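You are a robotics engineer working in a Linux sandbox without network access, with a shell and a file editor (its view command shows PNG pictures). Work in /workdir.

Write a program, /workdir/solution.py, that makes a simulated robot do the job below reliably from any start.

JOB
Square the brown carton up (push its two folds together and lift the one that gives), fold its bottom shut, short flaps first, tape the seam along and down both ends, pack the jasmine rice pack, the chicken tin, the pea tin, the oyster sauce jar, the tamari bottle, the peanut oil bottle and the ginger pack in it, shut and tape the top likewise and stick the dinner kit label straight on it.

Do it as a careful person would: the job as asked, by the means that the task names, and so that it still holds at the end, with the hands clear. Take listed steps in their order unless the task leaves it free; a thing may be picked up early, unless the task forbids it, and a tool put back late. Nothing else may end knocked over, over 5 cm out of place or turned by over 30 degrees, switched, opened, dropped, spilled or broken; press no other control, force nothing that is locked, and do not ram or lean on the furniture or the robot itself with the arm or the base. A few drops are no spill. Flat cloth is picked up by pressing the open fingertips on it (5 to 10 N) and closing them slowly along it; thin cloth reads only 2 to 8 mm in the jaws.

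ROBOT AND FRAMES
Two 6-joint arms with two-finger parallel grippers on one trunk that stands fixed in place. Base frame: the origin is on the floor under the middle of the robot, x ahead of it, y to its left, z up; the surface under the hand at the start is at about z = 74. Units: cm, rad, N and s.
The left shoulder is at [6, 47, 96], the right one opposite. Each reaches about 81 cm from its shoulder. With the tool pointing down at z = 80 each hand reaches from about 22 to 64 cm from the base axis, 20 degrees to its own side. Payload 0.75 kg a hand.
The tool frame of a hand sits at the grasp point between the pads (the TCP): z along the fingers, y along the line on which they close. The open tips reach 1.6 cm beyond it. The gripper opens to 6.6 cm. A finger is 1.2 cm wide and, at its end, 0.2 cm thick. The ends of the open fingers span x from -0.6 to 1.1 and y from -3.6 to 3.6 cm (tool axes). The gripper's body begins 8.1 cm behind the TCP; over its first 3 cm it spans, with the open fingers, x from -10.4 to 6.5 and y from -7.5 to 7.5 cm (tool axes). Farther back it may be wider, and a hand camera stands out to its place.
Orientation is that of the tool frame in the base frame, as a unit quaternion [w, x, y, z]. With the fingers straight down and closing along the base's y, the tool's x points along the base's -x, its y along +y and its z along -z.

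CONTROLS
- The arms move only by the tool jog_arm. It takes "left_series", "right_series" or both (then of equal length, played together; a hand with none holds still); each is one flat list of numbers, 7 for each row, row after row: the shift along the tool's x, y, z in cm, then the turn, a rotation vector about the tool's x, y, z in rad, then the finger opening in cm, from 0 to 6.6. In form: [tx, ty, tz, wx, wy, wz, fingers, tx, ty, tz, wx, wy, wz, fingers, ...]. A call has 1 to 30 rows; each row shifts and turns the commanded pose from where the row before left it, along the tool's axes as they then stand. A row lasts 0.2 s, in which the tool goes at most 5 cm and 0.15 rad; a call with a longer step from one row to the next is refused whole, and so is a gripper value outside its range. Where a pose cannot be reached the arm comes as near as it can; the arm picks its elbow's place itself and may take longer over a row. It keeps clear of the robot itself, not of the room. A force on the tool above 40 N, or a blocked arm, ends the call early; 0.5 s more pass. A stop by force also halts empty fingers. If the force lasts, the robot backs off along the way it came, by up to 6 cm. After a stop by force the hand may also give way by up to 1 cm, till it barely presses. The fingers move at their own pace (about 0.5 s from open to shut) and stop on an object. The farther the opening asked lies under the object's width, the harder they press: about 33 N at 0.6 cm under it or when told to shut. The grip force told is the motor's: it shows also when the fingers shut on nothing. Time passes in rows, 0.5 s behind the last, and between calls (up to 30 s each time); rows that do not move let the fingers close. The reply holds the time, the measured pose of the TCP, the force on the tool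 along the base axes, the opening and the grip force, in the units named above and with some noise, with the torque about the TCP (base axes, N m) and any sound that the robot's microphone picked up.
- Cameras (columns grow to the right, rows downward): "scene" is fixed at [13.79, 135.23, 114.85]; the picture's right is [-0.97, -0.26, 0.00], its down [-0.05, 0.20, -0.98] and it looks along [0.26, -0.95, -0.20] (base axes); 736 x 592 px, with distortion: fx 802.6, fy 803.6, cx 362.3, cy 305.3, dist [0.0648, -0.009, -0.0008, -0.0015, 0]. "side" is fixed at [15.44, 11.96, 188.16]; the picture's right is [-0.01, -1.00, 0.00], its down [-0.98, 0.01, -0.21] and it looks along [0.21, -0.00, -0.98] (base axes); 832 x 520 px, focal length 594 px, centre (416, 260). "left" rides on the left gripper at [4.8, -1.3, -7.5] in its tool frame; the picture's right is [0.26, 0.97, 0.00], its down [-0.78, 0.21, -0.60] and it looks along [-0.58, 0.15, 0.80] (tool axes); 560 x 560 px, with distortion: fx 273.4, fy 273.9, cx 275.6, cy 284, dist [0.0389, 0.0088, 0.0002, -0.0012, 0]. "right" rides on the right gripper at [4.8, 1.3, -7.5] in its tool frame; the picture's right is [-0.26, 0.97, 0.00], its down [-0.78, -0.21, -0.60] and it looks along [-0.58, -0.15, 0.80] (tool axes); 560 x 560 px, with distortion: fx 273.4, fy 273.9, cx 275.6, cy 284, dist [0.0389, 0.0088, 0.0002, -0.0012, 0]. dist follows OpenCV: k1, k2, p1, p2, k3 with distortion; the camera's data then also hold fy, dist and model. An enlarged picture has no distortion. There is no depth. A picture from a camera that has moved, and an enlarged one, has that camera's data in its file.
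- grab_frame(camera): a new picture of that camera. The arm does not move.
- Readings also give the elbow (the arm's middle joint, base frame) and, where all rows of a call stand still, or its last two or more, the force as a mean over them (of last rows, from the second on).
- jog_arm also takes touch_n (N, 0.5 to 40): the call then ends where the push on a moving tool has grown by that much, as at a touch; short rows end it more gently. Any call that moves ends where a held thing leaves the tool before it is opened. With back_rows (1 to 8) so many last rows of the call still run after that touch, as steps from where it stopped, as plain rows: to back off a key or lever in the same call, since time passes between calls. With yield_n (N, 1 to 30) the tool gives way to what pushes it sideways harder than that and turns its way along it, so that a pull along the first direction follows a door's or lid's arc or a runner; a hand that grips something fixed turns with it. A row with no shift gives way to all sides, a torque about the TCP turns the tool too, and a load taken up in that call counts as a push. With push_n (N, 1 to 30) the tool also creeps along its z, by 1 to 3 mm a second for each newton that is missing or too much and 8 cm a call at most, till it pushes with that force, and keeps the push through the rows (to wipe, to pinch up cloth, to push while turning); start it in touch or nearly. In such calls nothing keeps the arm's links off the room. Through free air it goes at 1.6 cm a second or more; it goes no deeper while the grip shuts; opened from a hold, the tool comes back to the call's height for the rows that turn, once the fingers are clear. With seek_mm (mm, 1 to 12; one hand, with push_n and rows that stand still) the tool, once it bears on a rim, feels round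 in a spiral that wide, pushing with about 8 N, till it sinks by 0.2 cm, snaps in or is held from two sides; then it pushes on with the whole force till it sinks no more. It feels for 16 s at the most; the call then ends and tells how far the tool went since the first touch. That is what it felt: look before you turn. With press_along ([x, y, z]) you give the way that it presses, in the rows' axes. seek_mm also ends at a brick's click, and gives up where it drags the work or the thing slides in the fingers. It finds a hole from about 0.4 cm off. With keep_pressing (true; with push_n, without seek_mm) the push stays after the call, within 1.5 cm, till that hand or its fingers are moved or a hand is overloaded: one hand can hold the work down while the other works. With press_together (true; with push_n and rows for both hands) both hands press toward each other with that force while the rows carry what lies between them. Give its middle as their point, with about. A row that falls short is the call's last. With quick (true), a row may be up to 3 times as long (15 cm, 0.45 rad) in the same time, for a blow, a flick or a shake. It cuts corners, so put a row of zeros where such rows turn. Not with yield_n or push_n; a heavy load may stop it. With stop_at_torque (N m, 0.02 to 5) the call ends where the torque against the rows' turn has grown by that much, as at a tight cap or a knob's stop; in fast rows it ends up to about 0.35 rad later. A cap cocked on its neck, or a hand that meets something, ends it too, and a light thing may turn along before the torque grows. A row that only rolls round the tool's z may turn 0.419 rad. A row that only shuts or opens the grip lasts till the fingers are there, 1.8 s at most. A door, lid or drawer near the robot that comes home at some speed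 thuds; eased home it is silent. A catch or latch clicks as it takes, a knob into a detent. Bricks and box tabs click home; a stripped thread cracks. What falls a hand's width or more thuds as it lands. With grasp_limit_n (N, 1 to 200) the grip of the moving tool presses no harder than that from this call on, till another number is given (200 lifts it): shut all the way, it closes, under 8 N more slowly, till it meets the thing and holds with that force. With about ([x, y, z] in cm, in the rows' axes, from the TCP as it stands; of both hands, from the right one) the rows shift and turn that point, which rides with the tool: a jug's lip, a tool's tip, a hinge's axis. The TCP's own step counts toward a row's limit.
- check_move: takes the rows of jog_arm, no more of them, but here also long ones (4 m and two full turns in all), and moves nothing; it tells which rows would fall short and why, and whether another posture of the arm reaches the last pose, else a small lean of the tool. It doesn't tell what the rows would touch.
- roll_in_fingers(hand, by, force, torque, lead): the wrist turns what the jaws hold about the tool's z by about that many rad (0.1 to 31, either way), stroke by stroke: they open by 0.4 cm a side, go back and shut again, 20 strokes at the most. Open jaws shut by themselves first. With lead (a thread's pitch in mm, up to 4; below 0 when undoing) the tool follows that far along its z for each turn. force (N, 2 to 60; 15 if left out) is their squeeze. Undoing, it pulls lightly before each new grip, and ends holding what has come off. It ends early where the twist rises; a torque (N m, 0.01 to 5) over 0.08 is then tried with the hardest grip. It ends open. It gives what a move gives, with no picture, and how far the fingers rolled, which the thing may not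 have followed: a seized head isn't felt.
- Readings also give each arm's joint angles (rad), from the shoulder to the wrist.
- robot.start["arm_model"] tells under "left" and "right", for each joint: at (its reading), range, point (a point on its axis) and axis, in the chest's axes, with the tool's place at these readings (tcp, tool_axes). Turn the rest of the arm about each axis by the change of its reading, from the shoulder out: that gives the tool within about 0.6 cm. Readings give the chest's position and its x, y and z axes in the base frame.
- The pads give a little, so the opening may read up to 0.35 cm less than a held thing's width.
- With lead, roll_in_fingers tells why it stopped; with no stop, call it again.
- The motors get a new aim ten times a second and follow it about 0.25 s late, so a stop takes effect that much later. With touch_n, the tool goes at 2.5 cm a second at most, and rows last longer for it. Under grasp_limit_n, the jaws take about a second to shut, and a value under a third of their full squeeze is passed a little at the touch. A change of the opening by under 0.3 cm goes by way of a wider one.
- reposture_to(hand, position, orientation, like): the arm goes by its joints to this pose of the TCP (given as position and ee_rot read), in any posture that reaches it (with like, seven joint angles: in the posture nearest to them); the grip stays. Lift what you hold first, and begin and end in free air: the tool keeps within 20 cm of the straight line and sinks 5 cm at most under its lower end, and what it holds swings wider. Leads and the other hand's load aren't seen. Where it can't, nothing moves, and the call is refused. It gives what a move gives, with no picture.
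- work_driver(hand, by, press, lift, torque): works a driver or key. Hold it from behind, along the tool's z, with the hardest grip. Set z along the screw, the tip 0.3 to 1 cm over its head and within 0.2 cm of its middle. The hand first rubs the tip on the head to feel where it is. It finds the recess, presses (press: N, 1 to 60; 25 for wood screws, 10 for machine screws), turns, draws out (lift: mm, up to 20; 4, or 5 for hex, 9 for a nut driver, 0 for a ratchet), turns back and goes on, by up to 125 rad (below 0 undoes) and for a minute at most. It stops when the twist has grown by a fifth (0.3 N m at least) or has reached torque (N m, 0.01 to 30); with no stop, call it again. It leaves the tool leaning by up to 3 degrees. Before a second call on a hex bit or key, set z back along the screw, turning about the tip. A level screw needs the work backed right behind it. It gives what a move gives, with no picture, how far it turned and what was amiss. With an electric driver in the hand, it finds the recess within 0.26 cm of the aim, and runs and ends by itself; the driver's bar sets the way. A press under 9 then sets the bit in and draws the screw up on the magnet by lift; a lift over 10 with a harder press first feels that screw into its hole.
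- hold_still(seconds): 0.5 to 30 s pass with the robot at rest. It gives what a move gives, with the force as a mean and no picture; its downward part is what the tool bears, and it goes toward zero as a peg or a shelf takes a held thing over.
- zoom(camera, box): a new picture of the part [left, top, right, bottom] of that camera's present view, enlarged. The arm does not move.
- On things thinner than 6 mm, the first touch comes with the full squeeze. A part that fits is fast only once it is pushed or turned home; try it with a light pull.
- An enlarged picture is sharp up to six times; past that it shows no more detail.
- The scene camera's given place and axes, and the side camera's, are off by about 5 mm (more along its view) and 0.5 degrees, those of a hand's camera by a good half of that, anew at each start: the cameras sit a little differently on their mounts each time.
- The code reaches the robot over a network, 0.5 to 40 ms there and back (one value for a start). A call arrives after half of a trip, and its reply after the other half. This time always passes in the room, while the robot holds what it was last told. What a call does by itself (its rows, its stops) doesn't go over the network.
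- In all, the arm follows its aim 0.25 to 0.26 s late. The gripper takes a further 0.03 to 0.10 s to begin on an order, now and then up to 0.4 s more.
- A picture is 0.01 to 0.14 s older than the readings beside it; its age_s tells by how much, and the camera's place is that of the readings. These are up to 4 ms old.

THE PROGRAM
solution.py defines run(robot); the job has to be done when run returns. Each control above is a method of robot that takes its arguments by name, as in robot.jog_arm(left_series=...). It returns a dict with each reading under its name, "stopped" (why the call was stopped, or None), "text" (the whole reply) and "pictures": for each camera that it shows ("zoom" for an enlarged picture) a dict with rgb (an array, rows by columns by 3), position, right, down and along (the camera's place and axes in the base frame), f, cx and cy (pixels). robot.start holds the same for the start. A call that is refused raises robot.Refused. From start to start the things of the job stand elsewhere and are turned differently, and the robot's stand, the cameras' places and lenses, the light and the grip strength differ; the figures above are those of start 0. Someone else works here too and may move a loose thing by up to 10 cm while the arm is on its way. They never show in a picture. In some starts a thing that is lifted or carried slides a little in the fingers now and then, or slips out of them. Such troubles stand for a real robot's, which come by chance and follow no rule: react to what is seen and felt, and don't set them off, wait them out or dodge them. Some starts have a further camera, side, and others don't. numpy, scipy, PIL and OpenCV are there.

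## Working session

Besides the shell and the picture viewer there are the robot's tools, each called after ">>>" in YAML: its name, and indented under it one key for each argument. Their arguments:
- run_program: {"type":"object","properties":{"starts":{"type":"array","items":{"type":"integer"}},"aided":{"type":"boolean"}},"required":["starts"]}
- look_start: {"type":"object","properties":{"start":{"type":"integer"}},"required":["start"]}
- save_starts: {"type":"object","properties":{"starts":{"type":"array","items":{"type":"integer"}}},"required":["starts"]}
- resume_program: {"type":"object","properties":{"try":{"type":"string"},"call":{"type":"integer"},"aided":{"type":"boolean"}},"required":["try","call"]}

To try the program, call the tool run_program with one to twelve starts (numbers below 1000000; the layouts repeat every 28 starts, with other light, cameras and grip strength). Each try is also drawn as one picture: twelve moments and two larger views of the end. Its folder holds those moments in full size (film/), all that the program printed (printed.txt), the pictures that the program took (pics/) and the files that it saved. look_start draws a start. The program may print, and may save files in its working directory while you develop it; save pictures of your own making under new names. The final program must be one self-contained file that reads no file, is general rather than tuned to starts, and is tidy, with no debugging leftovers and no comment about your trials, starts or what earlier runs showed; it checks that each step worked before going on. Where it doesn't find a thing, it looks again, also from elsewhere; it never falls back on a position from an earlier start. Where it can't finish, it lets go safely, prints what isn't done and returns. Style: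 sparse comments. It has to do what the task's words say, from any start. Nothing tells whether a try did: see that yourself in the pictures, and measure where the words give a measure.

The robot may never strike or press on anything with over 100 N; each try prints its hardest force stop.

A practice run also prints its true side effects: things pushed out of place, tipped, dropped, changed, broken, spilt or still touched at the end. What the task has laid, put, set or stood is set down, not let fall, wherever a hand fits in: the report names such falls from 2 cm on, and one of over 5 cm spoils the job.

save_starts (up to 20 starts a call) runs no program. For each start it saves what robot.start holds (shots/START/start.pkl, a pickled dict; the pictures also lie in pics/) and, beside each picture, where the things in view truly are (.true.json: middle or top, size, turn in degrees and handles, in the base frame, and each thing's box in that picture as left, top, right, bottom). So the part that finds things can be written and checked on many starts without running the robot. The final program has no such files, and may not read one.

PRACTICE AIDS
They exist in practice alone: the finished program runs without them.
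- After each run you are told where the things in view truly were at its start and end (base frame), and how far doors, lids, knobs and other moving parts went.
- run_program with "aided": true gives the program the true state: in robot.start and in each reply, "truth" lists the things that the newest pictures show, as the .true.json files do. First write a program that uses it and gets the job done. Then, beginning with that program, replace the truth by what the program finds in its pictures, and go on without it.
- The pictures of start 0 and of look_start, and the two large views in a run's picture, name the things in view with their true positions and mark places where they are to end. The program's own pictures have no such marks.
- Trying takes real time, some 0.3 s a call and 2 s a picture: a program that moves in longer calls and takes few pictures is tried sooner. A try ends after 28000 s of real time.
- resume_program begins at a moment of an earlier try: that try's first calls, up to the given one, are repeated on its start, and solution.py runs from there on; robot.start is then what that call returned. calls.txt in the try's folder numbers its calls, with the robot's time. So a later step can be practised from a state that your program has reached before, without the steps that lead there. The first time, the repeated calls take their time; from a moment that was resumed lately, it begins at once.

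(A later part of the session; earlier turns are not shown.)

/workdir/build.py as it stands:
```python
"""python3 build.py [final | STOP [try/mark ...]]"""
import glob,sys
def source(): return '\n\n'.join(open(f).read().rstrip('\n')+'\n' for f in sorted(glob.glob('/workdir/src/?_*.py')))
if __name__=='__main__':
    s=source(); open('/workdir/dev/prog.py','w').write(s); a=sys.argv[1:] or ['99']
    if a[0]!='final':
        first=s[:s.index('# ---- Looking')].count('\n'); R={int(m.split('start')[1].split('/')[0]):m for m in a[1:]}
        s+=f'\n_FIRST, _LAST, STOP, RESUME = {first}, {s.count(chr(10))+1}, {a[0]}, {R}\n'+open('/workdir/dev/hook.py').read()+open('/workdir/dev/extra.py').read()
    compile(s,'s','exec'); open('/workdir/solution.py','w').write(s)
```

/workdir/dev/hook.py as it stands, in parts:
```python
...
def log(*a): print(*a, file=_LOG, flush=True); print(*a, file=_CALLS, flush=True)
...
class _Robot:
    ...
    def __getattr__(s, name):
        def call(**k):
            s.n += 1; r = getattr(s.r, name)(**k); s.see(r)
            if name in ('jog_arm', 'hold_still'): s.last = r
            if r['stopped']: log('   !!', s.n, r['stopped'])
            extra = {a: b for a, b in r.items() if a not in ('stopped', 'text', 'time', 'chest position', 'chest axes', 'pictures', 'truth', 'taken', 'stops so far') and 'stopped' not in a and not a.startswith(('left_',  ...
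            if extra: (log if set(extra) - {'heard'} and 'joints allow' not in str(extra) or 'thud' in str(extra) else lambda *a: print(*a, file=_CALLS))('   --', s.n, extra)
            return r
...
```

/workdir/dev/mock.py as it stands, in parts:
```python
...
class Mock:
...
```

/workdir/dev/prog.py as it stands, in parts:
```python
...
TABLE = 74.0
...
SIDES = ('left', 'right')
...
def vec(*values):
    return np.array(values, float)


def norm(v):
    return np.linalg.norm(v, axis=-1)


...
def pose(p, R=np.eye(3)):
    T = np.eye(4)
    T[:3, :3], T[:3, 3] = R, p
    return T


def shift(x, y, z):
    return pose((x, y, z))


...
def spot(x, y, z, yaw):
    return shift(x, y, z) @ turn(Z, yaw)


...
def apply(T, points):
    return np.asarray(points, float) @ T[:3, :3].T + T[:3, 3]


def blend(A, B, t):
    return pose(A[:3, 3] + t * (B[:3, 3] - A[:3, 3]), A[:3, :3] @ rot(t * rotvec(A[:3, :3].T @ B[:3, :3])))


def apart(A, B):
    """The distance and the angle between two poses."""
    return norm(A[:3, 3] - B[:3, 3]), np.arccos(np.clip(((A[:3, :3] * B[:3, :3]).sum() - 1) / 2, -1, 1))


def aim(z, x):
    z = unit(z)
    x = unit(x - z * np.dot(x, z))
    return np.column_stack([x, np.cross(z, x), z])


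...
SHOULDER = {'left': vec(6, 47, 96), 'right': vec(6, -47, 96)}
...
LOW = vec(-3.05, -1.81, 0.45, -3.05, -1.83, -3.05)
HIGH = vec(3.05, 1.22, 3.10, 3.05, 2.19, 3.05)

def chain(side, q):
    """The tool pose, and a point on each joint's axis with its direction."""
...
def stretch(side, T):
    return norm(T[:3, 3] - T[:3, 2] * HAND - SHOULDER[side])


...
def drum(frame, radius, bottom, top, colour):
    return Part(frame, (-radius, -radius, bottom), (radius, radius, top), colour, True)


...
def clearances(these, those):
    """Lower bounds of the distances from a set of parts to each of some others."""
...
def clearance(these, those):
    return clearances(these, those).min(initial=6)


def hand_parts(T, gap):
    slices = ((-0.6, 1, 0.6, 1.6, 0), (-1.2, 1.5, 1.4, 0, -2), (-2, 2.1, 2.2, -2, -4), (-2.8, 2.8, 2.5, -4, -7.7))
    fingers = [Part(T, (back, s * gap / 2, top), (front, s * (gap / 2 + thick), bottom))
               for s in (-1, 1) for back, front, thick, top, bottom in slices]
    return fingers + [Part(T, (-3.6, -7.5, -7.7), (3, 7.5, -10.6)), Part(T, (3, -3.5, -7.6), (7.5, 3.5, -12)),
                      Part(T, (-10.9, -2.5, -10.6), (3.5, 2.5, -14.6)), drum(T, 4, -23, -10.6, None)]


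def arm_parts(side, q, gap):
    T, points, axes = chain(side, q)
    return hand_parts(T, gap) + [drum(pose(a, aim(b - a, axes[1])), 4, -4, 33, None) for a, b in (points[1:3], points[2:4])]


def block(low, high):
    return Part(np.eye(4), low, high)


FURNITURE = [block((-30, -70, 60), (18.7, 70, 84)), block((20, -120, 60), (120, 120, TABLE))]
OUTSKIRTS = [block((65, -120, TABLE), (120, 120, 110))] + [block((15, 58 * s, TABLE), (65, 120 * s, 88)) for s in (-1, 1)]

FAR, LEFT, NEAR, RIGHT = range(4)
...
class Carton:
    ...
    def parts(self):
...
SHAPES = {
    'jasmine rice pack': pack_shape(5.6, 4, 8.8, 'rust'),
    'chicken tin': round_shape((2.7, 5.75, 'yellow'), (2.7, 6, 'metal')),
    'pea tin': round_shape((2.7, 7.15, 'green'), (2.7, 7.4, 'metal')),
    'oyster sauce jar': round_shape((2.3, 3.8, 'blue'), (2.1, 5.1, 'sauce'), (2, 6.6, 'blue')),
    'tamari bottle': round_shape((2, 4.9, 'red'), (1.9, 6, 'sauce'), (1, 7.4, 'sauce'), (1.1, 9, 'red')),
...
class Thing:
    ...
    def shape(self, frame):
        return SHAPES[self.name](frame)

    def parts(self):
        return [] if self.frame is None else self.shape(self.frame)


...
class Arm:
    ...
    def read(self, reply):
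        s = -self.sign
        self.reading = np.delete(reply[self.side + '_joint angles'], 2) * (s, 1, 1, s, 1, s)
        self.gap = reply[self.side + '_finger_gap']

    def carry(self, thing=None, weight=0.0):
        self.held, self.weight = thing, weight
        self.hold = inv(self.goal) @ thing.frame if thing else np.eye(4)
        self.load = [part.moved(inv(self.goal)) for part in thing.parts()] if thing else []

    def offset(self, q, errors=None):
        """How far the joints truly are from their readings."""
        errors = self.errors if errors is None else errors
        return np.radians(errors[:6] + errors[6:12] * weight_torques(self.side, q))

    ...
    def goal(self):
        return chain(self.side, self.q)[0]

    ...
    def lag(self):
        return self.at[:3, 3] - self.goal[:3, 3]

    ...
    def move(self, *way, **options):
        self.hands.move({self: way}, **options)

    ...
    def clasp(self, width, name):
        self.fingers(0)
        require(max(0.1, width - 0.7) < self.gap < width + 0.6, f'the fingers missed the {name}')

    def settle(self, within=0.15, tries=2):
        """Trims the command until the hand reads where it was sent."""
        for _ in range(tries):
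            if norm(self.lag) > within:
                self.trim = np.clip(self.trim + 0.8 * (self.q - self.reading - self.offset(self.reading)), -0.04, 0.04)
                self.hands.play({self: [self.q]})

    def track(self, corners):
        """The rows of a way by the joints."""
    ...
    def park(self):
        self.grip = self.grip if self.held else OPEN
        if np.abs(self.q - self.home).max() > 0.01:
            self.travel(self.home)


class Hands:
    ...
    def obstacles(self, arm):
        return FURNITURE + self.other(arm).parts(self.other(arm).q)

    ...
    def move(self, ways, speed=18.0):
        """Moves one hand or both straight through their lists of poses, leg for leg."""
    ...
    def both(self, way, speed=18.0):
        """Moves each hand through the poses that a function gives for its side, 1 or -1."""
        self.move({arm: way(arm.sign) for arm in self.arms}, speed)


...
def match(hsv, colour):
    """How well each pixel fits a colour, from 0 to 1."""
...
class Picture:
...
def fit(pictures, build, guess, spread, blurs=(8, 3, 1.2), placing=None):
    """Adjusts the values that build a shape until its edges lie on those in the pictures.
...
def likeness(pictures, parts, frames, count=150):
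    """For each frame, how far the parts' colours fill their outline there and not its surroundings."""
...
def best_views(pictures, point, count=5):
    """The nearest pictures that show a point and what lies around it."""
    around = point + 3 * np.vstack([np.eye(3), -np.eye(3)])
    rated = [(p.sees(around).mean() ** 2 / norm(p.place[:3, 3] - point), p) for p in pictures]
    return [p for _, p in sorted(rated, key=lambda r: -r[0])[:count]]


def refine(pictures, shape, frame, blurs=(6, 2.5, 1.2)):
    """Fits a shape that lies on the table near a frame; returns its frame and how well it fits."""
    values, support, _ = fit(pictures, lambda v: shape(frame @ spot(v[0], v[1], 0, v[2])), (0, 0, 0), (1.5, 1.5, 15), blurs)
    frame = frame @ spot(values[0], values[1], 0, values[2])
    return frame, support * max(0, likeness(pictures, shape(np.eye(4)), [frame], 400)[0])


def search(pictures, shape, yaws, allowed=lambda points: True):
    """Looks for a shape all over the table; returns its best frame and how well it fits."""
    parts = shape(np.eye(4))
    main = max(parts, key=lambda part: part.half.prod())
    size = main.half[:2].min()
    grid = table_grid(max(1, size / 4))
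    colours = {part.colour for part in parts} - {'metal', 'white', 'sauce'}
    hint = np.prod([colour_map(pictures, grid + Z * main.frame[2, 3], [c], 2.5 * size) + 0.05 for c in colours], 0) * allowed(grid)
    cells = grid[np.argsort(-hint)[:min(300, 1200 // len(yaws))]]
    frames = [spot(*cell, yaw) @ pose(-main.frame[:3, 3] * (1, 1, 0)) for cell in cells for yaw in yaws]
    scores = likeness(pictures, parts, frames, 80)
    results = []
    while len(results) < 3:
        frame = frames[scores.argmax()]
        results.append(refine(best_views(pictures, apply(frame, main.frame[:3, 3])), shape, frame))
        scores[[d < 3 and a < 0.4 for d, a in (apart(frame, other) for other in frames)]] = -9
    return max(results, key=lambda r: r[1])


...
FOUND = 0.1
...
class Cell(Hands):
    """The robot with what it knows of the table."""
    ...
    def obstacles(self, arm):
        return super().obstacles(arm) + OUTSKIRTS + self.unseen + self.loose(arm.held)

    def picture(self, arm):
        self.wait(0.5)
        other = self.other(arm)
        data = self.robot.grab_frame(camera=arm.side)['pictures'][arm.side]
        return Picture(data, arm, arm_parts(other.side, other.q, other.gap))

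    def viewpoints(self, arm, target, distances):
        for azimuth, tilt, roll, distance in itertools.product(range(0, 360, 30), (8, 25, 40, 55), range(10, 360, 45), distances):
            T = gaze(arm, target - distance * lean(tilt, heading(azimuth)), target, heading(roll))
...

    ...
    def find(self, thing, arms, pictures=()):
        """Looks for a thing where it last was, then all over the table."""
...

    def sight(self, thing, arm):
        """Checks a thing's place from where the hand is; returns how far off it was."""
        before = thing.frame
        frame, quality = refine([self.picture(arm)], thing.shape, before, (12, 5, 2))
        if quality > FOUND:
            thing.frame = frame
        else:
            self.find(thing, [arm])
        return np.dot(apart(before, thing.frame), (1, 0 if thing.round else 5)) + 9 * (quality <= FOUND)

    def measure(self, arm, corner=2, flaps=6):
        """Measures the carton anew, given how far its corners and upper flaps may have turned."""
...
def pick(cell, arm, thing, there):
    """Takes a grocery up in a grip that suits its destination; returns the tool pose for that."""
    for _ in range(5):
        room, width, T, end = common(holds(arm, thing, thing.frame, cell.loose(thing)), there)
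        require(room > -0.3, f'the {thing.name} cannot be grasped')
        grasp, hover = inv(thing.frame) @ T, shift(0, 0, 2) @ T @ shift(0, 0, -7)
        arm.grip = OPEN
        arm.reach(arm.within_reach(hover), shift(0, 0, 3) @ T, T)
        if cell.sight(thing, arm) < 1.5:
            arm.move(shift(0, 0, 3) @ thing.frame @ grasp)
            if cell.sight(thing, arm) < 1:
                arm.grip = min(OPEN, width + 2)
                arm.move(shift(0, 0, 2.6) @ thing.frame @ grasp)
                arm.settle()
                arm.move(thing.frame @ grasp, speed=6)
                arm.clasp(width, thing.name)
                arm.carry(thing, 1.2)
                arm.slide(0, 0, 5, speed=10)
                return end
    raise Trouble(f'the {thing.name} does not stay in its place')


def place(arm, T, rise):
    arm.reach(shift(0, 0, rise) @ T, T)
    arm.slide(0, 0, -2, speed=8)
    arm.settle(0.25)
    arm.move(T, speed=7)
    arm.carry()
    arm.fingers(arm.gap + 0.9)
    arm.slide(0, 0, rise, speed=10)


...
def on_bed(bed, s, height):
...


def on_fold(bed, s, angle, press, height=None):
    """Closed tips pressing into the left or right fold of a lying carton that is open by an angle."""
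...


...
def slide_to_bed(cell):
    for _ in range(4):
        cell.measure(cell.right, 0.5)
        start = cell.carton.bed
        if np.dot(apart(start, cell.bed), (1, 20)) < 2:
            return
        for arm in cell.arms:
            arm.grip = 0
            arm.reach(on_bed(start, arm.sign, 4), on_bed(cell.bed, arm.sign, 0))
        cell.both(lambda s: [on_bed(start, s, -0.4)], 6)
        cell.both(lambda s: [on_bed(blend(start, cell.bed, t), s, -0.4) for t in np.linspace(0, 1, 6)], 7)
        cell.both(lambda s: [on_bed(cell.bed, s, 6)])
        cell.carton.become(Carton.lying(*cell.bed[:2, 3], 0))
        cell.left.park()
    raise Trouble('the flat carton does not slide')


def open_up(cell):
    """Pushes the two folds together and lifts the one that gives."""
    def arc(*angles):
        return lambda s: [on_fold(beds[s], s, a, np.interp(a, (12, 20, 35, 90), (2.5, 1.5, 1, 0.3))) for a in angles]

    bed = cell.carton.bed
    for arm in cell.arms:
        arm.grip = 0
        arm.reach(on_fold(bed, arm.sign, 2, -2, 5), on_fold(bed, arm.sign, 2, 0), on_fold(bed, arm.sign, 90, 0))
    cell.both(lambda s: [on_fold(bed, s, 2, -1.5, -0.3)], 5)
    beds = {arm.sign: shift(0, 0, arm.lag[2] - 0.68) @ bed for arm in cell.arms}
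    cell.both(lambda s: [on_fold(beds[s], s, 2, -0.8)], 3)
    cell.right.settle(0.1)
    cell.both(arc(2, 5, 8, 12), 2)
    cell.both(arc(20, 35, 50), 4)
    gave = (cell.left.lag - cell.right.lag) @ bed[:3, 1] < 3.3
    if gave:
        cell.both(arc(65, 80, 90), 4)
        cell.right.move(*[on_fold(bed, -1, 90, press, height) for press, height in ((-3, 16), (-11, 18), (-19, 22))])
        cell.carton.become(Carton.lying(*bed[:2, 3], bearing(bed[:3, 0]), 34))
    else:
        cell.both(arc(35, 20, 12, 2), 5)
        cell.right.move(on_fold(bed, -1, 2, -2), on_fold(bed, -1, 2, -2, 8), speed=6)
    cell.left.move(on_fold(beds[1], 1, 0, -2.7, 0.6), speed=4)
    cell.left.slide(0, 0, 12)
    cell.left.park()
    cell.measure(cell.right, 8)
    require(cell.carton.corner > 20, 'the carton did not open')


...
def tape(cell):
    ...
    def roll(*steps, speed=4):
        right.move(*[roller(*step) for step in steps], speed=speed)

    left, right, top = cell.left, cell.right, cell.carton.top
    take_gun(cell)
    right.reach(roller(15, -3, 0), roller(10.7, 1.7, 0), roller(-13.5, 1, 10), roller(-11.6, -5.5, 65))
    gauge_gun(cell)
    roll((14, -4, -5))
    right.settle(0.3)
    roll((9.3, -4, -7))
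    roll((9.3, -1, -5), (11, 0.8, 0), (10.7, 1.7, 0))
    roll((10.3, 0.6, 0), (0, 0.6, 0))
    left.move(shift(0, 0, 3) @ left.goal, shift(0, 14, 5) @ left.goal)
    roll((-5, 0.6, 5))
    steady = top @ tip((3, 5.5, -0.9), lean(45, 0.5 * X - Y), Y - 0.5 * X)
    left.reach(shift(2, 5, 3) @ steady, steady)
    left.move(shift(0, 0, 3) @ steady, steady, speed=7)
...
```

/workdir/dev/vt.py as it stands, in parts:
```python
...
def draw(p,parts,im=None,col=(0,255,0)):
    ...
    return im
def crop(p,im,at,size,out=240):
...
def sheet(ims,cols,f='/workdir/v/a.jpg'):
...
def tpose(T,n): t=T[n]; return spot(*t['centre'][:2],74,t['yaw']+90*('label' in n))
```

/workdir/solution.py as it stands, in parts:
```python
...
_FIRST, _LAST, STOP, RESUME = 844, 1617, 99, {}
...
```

```bash
cd /workdir
for d in runs/059_*; do echo "== $d"; cut -c1-330 $d/log.txt; done; tail -n 8 runs/059_start0/moves.txt | cut -c1-260
```

```text
== runs/059_start0
  calibrate sup 0.96 (0.2,-0.2,-0.1,-1.4,-0.2,-1.5) (-1.6,-1.1,0.9,4.5,0.0,2.6) at(44.4,-2.5) y78 S2 [0, 0, 0, 0] err(-0.0,0.0,-0.0)-0
# m1 call 73 t 112 real 164 find everything
  front 26.0 edge 54.0 jasm(0.2,-0.2)-0 chic(-0.1,-0.2) pea (0.2,-0.3) oyst(0.2,-0.2) tama(0.2,-0.2) pean(0.3,-0.3) ging(0.2,-0.4)0 tape(-0.7,0.0)0 labe(-0.3,0.0)-0
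  placed 91 (36.5,50.0) jasm(0.8,-0.1)-2
  placed 108 (46.5,50.0) chic(0.4,0.2)
  placed 127 (56.5,50.0) oyst(0.5,-0.4)
  placed 146 (38.5,42.0) pean(0.4,-0.4)
  placed 164 (30.5,42.0) ging(0.2,-0.5)-1
# m2 call 165 t 222 real 291 make room
  measure 168 sup 0.96/121 at(44.3,-2.4) y78 S2 [0, 0, 0, 0] err(-0.1,0.1,-0.0)-0 | 
   !! 172 stopped in row 2 (right hand): the force on the tool passed its limit at 41 N (the readings are from after the stop); the commanded pose is now the measured one
FAIL 2 lay the carton ready Trouble('stopped in row 2 (right hand): the force on the tool passed its limit at 41 N (the readings are from after the stop); the commanded pose is now the measured one') [('slide_to_bed', 1234), ('both', 603), ('move', 599), ('play', 586), ('require', 21)]
   -- 173 {'1.85 times; it has an f, cx and cy of its own': ''}
== runs/059_start14
  calibrate sup 0.51 (0.0,0.0,0.0,0.0,0.0,0.0) (0.0,0.0,0.0,0.0,0.0,0.0) None
FAIL 0 find everything Trouble('left hand out of reach, approached as far as the arm can') [('calibrate', 940), ('tour', 927), ('travel', 540), ('play', 586), ('require', 21)]
   -- 36 {'2.42 times; it has an f, cx and cy of its own': ''}
== runs/059_start26
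  calibrate sup 0.97 (0.2,-0.0,-0.1,0.3,0.4,-2.6) (1.3,0.6,-0.3,-2.1,-1.9,1.7) at(44.9,0.3) y91 S2 [0, 0, 0, 0] err(0.1,0.3,-0.0)1
# m1 call 73 t 112 real 163 find everything
  front 26.0 edge 54.5 jasm(-0.2,0.1)2 chic(-0.2,0.3) pea (-0.2,0.4) oyst(-0.3,0.1) tama(-0.2,0.3) pean(-0.0,0.3) ging(-0.3,0.0)-1 tape(0.2,0.3)0 labe(0.5,0.6)1
  sight 83 q0.00 moved 9.1 chic(-0.2,0.4)
  sight 92 q0.01 moved 9.0 chic(-0.2,0.4)
  sight 101 q0.00 moved 9.0 chic(-0.2,0.3)
  sight 110 q0.01 moved 9.1 chic(-0.1,0.4)
  sight 119 q0.02 moved 9.1 chic(-0.2,0.3)
FAIL 1 make room Trouble('the chicken tin does not stay in its place') [('attempt', 1610), ('make_room', 1217), ('make_handy', 1129), ('set_aside', 1119), ('pick', 1074)]
   -- 120 {'2.41 times; it has an f, cx and cy of its own': ''}
== runs/059_start3
  calibrate sup 0.95 (0.8,0.2,-0.1,-0.4,2.4,-4.0) (0.2,-0.2,0.4,1.9,-1.5,3.2) at(45.8,-10.6) y95 S2 [0, 0, 0, 0] err(-0.2,0.6,-0.0)0
# m1 call 75 t 120 real 173 find everything
  front 25.5 edge 49.5 jasm(-0.5,0.3)-0 chic(-0.4,0.2) pea (-0.5,0.4) oyst(-0.4,0.5) tama(-0.5,0.5) pean(-0.5,0.4) ging(-0.4,0.5)-1 tape(-0.2,0.3)1 labe(-0.0,1.0)1
  sight 85 q0.00 moved 9.3 chic(-0.3,0.5)
  sight 94 q0.00 moved 9.0 chic(-0.3,0.5)
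  sight 103 q0.00 moved 9.0 chic(-0.3,0.5)
  sight 112 q0.04 moved 9.0 chic(-0.3,0.5)
  sight 121 q0.00 moved 9.0 chic(-0.3,0.5)
FAIL 1 make room Trouble('the chicken tin does not stay in its place') [('attempt', 1610), ('make_room', 1217), ('make_handy', 1129), ('set_aside', 1119), ('pick', 1074)]
   -- 122 {'1.30 times; it has an f, cx and cy of its own': ''}
== runs/059_start4
  calibrate sup 0.97 (0.4,-0.4,0.3,0.5,1.5,-3.0) (0.4,0.2,0.7,0.9,-0.6,2.7) at(44.3,5.5) y91 S2 [0, 0, 0, 0] 
# m1 call 74 t 117 real 173 find everything
  front 25.5 edge 59.5 jasm(-0.8,0.4)-1 chic(-0.7,0.5) pea (-0.6,0.3) oyst(-0.7,0.3) tama(-0.6,0.5) pean(-0.6,0.5) ging(-0.7,0.3)1 tape(-0.5,0.5)0 labe(-0.3,0.8)1
  sight 84 q0.00 moved 9.1 chic(-0.6,0.5)
  sight 93 q0.00 moved 9.1 chic(-0.7,0.5)
  sight 102 q0.00 moved 9.0 chic(-0.7,0.5)
  sight 111 q0.00 moved 9.0 chic(-0.7,0.5)
  sight 120 q0.00 moved 9.0 chic(-0.7,0.5)
FAIL 1 make room Trouble('the chicken tin does not stay in its place') [('attempt', 1610), ('make_room', 1217), ('make_handy', 1129), ('set_aside', 1119), ('pick', 1074)]
   -- 121 {'1.48 times; it has an f, cx and cy of its own': ''}
== runs/059_start7
  calibrate sup 0.85 (-0.6,-0.1,-0.2,1.7,0.3,-0.5) (-0.8,-0.0,-0.1,2.4,1.7,-2.7) at(32.2,-21.6) y98 S2 [0, 0, 0, 0] err(-0.3,0.1,-0.0)-0
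# m1 call 74 t 122 real 182 find everything
  front 21.0 edge 34.0 jasm(-0.2,-0.1)-0 chic(-0.4,0.1) pea (-0.5,0.0) oyst(-0.3,0.0) tama(-0.2,-0.0) pean(-0.2,-0.0) ging(-0.3,-0.0)-1 tape(-1.0,0.1)-1 labe(-0.6,-0.0)0
  placed 93 (35.5,30.0) jasm(0.5,-0.4)-1
  sight 102 q0.01 moved 9.0 chic(-0.3,0.1)
  sight 111 q0.01 moved 9.1 chic(-0.3,0.0)
  sight 120 q0.01 moved 9.1 chic(-0.2,0.1)
  sight 129 q0.01 moved 9.1 chic(-0.3,0.0)
  sight 138 q0.00 moved 9.1 chic(-0.3,-0.0)
FAIL 1 make room Trouble('the chicken tin does not stay in its place') [('attempt', 1610), ('make_room', 1217), ('make_handy', 1129), ('set_aside', 1119), ('pick', 1074)]
   -- 139 {'1.70 times; it has an f, cx and cy of its own': ''}
170 230.4 slide_to_bed:1232 | r (37.4,-15.4,79.7) e(-0.0,-0.2,0.1) F[-6, -6, 3] g0.0  S=2 C(46.1,5.3,74.2) y-102 t0
   -- 171 {"left joints allow a turn about the tool's z of": [2.967, -2.967], "right joints allow a turn about the tool's z of": [3.142, -2.967]}
171 231.7 slide_to_bed:1233 | l (44.2,12.8,76.7) e(0.6,-0.3,1.5) F[-5, 6, 21] g0.02 | r (37.6,-15.0,76.8) e(0.3,0.2,1.6) F[-13, -14, 34] g0.0  S=2 C(46.3,5.2,74.4) y-103 t1
   !! 172 stopped in row 2 (right hand): the force on the tool passed its limit at 41 N (the readings are from after the stop); the commanded pose is now the measured one
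   -- 172 {"left joints allow a turn about the tool's z of": [2.967, -2.967], "right joints allow a turn about the tool's z of": [3.142, -2.967]}
172 232.5 slide_to_bed:1234 | l (44.2,12.9,76.9) e(0.0,0.0,0.0) F[-7, 6, 2] g0.02 | r (37.9,-14.9,76.9) e(0.0,0.0,0.0) F[5, 4, -1] g0.0  S=2 C(46.4,5.5,74.4) y-102 t1
FAIL 2 lay the carton ready Trouble('stopped in row 2 (right hand): the force on the tool passed its limit at 41 N (the readings are from after the stop); the commanded pose is now the measured one') [('slide_to_bed', 1234), ('both', 603), ('move', 599), ('pla
   -- 173 {'1.85 times; it has an f, cx and cy of its own': ''}
```

```bash
cd /workdir; grep -v "joints allow" runs/059_start14/moves.txt | tail -n 6 | cut -c1-260; grep "out of reach" runs/059_start14/moves.txt | head -1 | cut -c1-400; cat mont.py; python3 - <<'EOF'
import glob,cv2,numpy as np
F=[sorted(glob.glob(f'/workdir/runs/059_start{s}/v_*chic.jpg'))[0] for s in (26,3)]+sorted(glob.glob('/workdir/runs/059_start0/v_*.jpg'))[:10]
I=[cv2.resize(cv2.imread(f),(330,330),interpolation=cv2.INTER_AREA) for f in F]
cv2.imwrite('/workdir/v/a.jpg',np.vstack([np.hstack(I[i:i+4]) for i in (0,4,8)]))
EOF
grep sight runs/059_start0/moves.txt
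```

```text
29 33.5 survey:1016 calibrate:940 tour:927 | l (23.5,30.5,101.1) e(-0.1,-0.0,0.0) F[4, -4, 3] g6.61  S=2 C(48.7,24.4,74.2) y-102 t0
32 37.3 survey:1016 calibrate:940 tour:927 | l (45.9,15.5,101.7) e(-0.0,0.3,-0.0) F[-12, 8, -5] g6.61  S=2 C(48.7,24.4,74.2) y-102 t0
35 42.9 survey:1016 calibrate:940 tour:927 | l (28.1,42.3,95.3) e(0.0,0.0,0.0) F[9, 7, 3] g6.61  S=2 C(48.7,24.4,74.2) y-102 t0
  calibrate sup 0.51 (0.0,0.0,0.0,0.0,0.0,0.0) (0.0,0.0,0.0,0.0,0.0,0.0) None
FAIL 0 find everything Trouble('left hand out of reach, approached as far as the arm can') [('calibrate', 940), ('tour', 927), ('travel', 540), ('play', 586), ('require', 21)]
   -- 36 {'2.42 times; it has an f, cx and cy of its own': ''}
   -- 35 {'left hand out of reach, approached as far as the arm can': "row 20 (row 20: the arm would meet the robot's body; short by 1.2 cm and 0.105 rad)", "left joints allow a turn about the tool's z of": [4.363, -1.745]}
import sys
from PIL import Image
def mont(files,out,cols,scale=1.0):
    ims=[Image.open(f).convert('RGB') if isinstance(f,str) else f for f in files]
    w=int(max(i.width for i in ims)*scale);h=int(max(i.height for i in ims)*scale)
    rows=(len(ims)+cols-1)//cols
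    M=Image.new('RGB',(w*cols,h*rows))
    for k,i in enumerate(ims):
        M.paste(i.resize((int(i.width*scale),int(i.height*scale)),Image.LANCZOS),((k%cols)*w,(k//cols)*h))
    M.save(out)
if __name__=='__main__':
    mont(sys.argv[4:],sys.argv[1],int(sys.argv[2]),float(sys.argv[3]))
  sight 77 q0.66 moved 0.1 jasm(0.2,-0.4)-1
  sight 80 q0.66 moved 0.0 jasm(0.2,-0.4)-1
  sight 94 q0.21 moved 0.3 chic(0.2,-0.2)
  sight 97 q0.17 moved 0.1 chic(0.2,-0.3)
  sight 111 q0.47 moved 0.1 oyst(0.3,-0.3)
  sight 114 q0.45 moved 0.1 oyst(0.2,-0.3)
  sight 130 q0.49 moved 0.1 pean(0.2,-0.2)
  sight 133 q0.48 moved 0.1 pean(0.3,-0.3)
  sight 149 q0.19 moved 0.2 ging(0.1,-0.3)-1
  sight 152 q0.21 moved 0.2 ging(0.2,-0.3)-2
```

View /workdir/v/a.jpg

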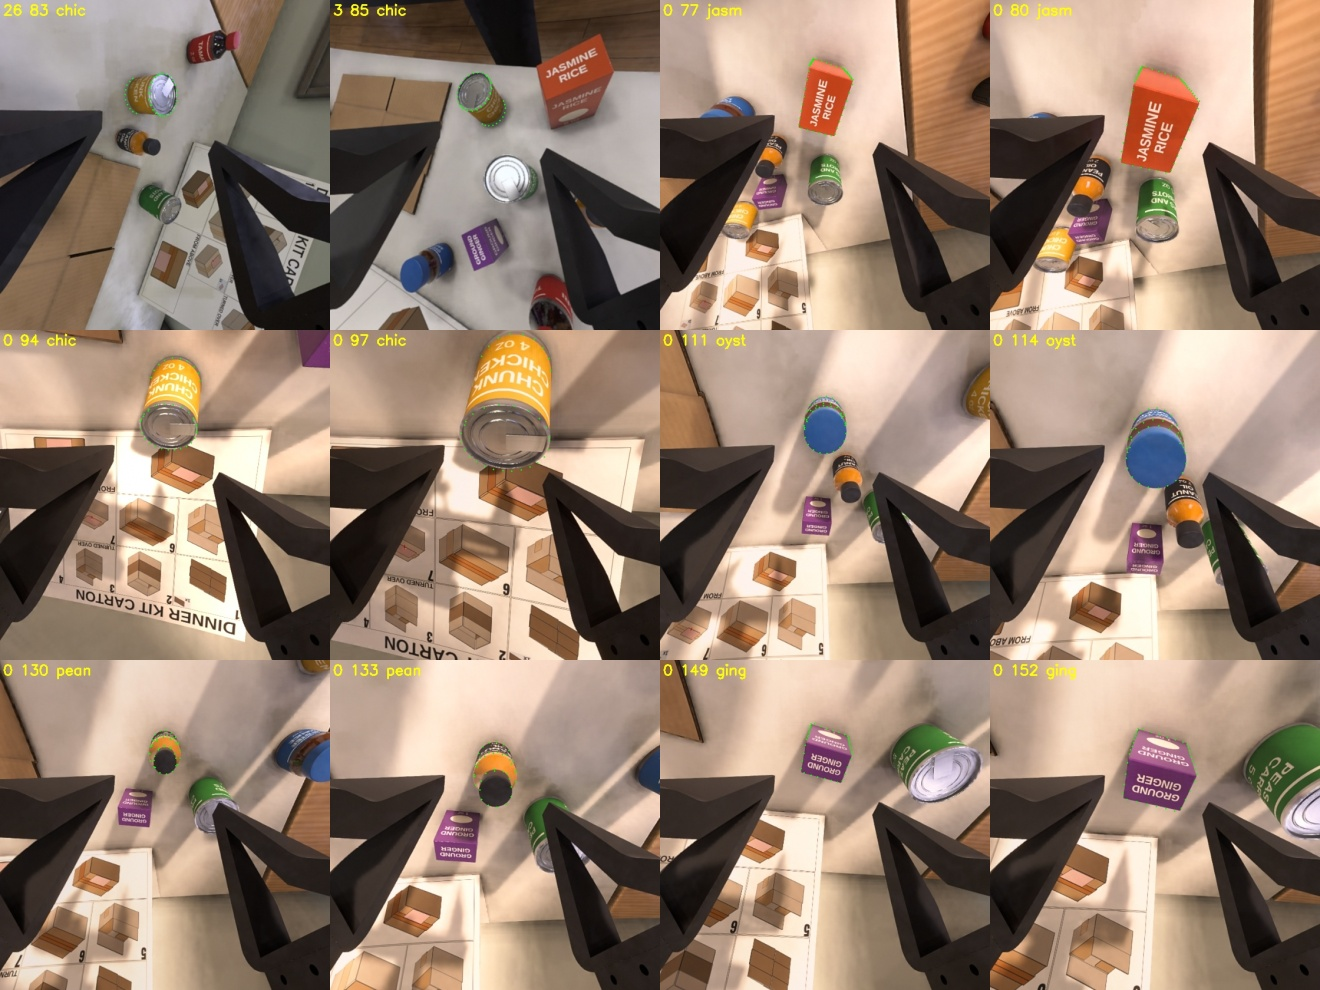

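```bash
cd /workdir/dev; cat >> vt.py <<'EOF'
import prog,glob
class U(pickle.Unpickler):
    def persistent_load(s,n): return getattr(prog,n,None)
def _pset(p,d): vars(p).update(d,rgb=np.ascontiguousarray(cv2.imdecode(d['rgb'],1)[...,::-1]),clear=cv2.imdecode(d['clear'],0))
Picture.__setstate__=_pset
def load(f): return U(open(f if f[0]=='/' else f'/workdir/runs/{f}.pk','rb')).load()
def pics(run,word=''): return [p for p in map(load,sorted(glob.glob(f'/workdir/runs/{run}/p[0-9]*.pk'))) if word in p.where]
def small(im,n=330): return cv2.resize(im,(n,n),interpolation=cv2.INTER_AREA)
EOF
cat > t7.py <<'EOF'
from vt import *
ims=[]
for s in (26,3,4,7):
    p=[p for p in pics(f'059_start{s}','sight') if 'find' not in p.where][-1]; F=tpose(p.truth,'chicken tin'); sh=SHAPES['chicken tin']
    v,sup,n=fit([p],lambda v:sh(F@spot(v[0],v[1],0,v[2])),(0,0,0),(1.5,1.5,15),(12,5,2)); print(v,sup,n,likeness([p],sh(np.eye(4)),[F],400)); ims.append(crop(p,draw(p,sh(F@spot(*v[:2],0,0))),F[:3,3]+3*Z,9))
sheet(ims,4)
EOF
python3 t7.py; sed -n '35p' ../runs/059_start14/calls.txt | cut -c1-100; grep -v "joints allow" ../runs/059_start0/moves.txt | awk '$1>=81 && $1<=91' | cut -c1-170 | sed 's/make_room.*aside:[0-9]*//'; python3 - <<'EOF'
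from vt import *
from mock import Mock
c=Cell(Mock(14)); c.right.park(); a=c.left; O=c.obstacles(a)
for q in c.viewpoints(a,vec(47,16.6,74),(36,46)):
    T=chain('left',q)[0]
    if norm(T[:3,3]-(28.1,42.3,95.3))<4: print(q,T[:3,3],stretch('left',T),clearance(hand_parts(T,6.6),[drum(pose(SHOULDER['left']),7,-14,5,None)]),clearance(hand_parts(T,6.6),a.parts(q)[-2:-1]))
EOF
```

```text
[ 0.15 -0.35  0.35] 0.7357961056156445 76 [-0.01]
[0.42 0.39 0.5 ] 0.7071725164636007 76 [-0.04]
[ 0.43 -0.71  0.52] 0.7152165563475811 76 [-0.05]
[-0.34 -0.07  0.47] 0.7343242002229019 76 [0.01]
35 42.9 s jog_arm
81 118.5  pick:1067 | l (48.2,43.6,84.6) e(-0.4,0.2,-0.5) F[-3, 0, 3] g6.03  C(46.1,5.3,74.2) y-102 t0
82 119.2  pick:1068 | l (48.3,43.5,84.6) e(-0.3,0.1,-0.5) F[-5, 0, 1] g6.03  C(46.1,5.3,74.2) y-102 t0
83 119.9  pick:1068 | l (48.6,43.4,85.0) e(0.0,0.0,-0.1) F[-5, 1, 2] g6.03  C(46.1,5.3,74.2) y-102 t0
84 121.0  pick:1069 | l (49.0,43.3,82.9) e(0.4,-0.0,0.4) F[2, 0, 3] g6.03  C(46.1,5.3,74.2) y-102 t0
85 122.4  pick:1070 | l (49.0,43.3,82.8) e(0.4,-0.1,0.3) F[-2, 0, 5] g3.95  C(46.1,5.3,74.2) y-102 t0
86 123.6  pick:1072 | l (48.9,43.2,87.7) e(0.3,-0.2,0.2) F[0, 0, -7] g3.95  C(46.1,5.3,74.2) y-102 t0
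87 125.3  place:1078 | l (36.7,50.0,87.4) e(-0.0,-0.1,-0.1) F[10, 1, -4] g3.95  C(46.1,5.3,74.2) y-102 t0
88 126.2  place:1079 | l (36.6,50.1,85.4) e(-0.2,0.1,-0.1) F[2, 0, 2] g3.95  C(46.1,5.3,74.2) y-102 t0
89 127.4  place:1081 | l (36.7,50.0,82.8) e(-0.1,0.0,0.3) F[-3, -4, 21] g3.95  C(46.1,5.3,74.2) y-102 t0
90 128.6  place:1083 | l (36.5,50.1,82.2) e(-0.2,0.1,-0.3) F[1, -1, 3] g4.83  C(46.1,5.3,74.2) y-102 t0
91 129.7  place:1084 | l (36.6,50.1,87.4) e(-0.1,0.0,-0.1) F[-1, 0, -6] g4.83  C(46.1,5.3,74.2) y-102 t0
[ 0.71 -0.3   2.8  -1.3   1.26 -1.28] [28.83 42.52 94.43] 16.01008784601416 -0.39950644126287393 2.2534178190464322
```

View /workdir/v/a.jpg

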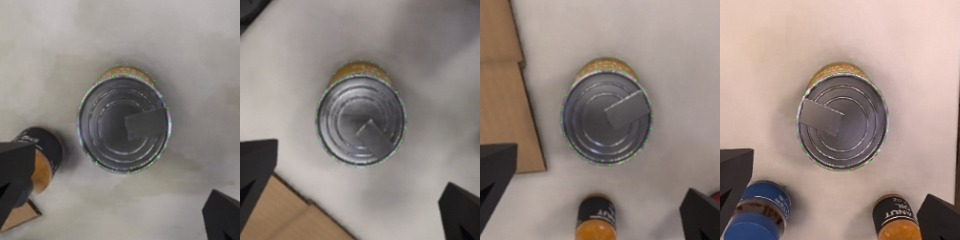

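```bash
cd /workdir; cat > ed.py <<'EOF'
import glob
def sub(*pairs):
    """replace in whichever src file holds the text"""
    for a,b in zip(pairs[::2],pairs[1::2]):
        F=[f for f in sorted(glob.glob('/workdir/src/?_*.py')) if a in open(f).read()]
        if not F: print('NOT FOUND:',a[:70])
        for f in F: s=open(f).read(); open(f,'w').write(s.replace(a,b))
def put(text):
    """replace a whole def/class by name (same indentation)"""
    import re
    text=text.strip('\n')+'\n'; head=re.match(r'( *)(def|class) \w+[(:]',text); ind=head.group(1)
    for f in sorted(glob.glob('/workdir/src/?_*.py')):
        s=open(f).read(); m=re.search('^'+re.escape(head.group(0)),s,re.M)
        if m:
            e=re.compile(r'\n+(?= {0,%d}\S)|\n*\Z'%len(ind)).search(s,m.end())
            open(f,'w').write(s[:m.start()]+text.rstrip('\n')+s[e.start():]); return
    print('NOT FOUND:',head.group(0))
EOF
python3 - <<'EOF'
from ed import *
put('''
def arm_parts(side, q, gap):
    T, points, axes = chain(side, q)
    links = [drum(pose(points[k], aim(points[k + 1] - points[k], axes[1])), 4, start, 33, None) for k, start in ((1, 16), (2, -4))]
    return hand_parts(T, gap) + links
''')
sub("block((20, -120, 60), (120, 120, TABLE))]\n","block((20, -120, 60), (120, 120, TABLE))]\nFURNITURE += [drum(pose(SHOULDER[side]), 8, -14, 4, None) for side in SIDES]\n",
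"1.22, 3.10,","1.22, 2.8,",
"""    frame = frame @ spot(values[0], values[1], 0, values[2])
    return frame, support * max(0, likeness(pictures, shape(np.eye(4)), [frame], 400)[0])
""","""    return frame @ spot(values[0], values[1], 0, values[2]), support
""",
"""        results.append(refine(best_views(pictures, apply(frame, main.frame[:3, 3])), shape, frame))
""","""        views = best_views(pictures, apply(frame, main.frame[:3, 3]))
        fitted, support = refine(views, shape, frame)
        results.append((fitted, support * likeness(views, parts, [fitted], 400)[0]))
""",".settle(0.25)",".settle()",".settle(0.1)",".settle()",".settle(0.3)",".settle()",".settle()",".correct()")
put('''
    def settle(self):
        """Takes the present lag out of the moves that follow."""
        self.trim = np.clip(self.trim + 0.9 * (self.q - self.reading - self.offset(self.reading)), -0.04, 0.04)
''')
sub("def settle","def correct")
put('''
    def sight(self, thing, arm):
        """Checks a thing's place from where the hand is; returns how far off it was."""
        before = thing.frame
        frame, support = refine([self.picture(arm)], thing.shape, before, (12, 5, 2))
        if support < 0.45:
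            self.find(thing, [arm])
            return np.inf
        thing.frame = frame
        return np.dot(apart(before, frame), (1, 0 if thing.round else 5))
''')
sub("""                arm.move(shift(0, 0, 2.6) @ thing.frame @ grasp)
                arm.correct()
                arm.move(thing.frame @ grasp, speed=6)
                arm.clasp(width, thing.name)
                arm.carry(thing, 1.2)
""","""                arm.correct()
                arm.move(shift(0, 0, 2.4) @ thing.frame @ grasp, thing.frame @ grasp, speed=5)
                arm.clasp(width, thing.name)
                arm.carry(thing, 1.2)
                end = end @ pose(arm.lag @ arm.goal[:3, :3] * (1, 0, 1))
""","arm.move(shift(0, 0, 3) @ thing.frame @ grasp)","arm.move(shift(0, 0, 5) @ thing.frame @ grasp, shift(0, 0, 3) @ thing.frame @ grasp, speed=12)",
"    arm.move(T, speed=7)\n","    arm.move(shift(0, 0, 0.15) @ T, speed=7)\n",
"""        cell.both(lambda s: [on_bed(start, s, -0.4)], 6)
        cell.both(lambda s: [on_bed(blend(start, cell.bed, t), s, -0.4)""","""        cell.both(lambda s: [on_bed(start, s, 0.4)], 5)
        heights = {arm.sign: arm.lag[2] - 0.15 for arm in cell.arms}
        cell.both(lambda s: [on_bed(blend(start, cell.bed, t), s, heights[s])""",
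"    cell.right.correct()\n    cell.both(arc(2","    cell.both(arc(2",
"on_fold(bed, s, 2, -1.5, -0.3)","on_fold(bed, s, 2, -1.5, -0.1)","arm.lag[2] - 0.68","arm.lag[2] - 0.48")
p='dev/hook.py'; s=open(p).read()
s=s.replace("if extra: (log","extra = {a: b for a, b in extra.items() if 'joints allow' not in a}\n            if extra and name != 'zoom': (log").replace(" and 'joints allow' not in str(extra)","")
open(p,'w').write(s)
EOF
cd dev; cat > stubs.py <<'EOF'
_t=Arm.travel
def _tr(a,end):
    try: _t(a,end)
    except Trouble:
        O=a.hands.obstacles(a); print('travel',a.q,end,len(O))
        for q in a.track([a.q,end])[::3]+[end]: c=clearances(a.parts(q),O); print('  ',chain(a.side,q)[0][:3,3],{int(j):round(float(c[j]),1) for j in np.flatnonzero(c<2)})
        raise
Arm.travel=_tr
EOF
python3 dry2.py -n8 5 16
```

```text
travel [ 0.16  0.45  1.22 -0.    1.47 -2.98] [ 0.39  0.43  1.11  0.7   0.97 -0.96] 53
   [ 54.12 -37.69  97.45] {18: -6.5}
   [ 55.22 -33.46  98.5 ] {18: -6.2}
   [ 56.07 -29.26  99.97] {18: -4.9}
   [ 56.67 -25.19 101.82] {18: -4.6}
   [ 57.02 -21.31 104.02] {18: -3.5}
   [ 57.13 -17.68 106.51] {18: -2.3}
   [ 57.02 -14.37 109.23] {18: -0.4}
   [ 57.02 -14.37 109.23] {18: -0.4}
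5: 4 41 20 29 18 18 80 FAIL tape the bottom: the right hand finds no free way [('tape', 1516), ('reach', 44), ('reach', 545), ('_tr', 3), ('travel', 538)] | 227s 115 calls 13 pics cpu 4
16: 5 FAIL make room: there is no room for the carton [('make_room', 1221)] | 84s 75 calls 12 pics cpu 5
```

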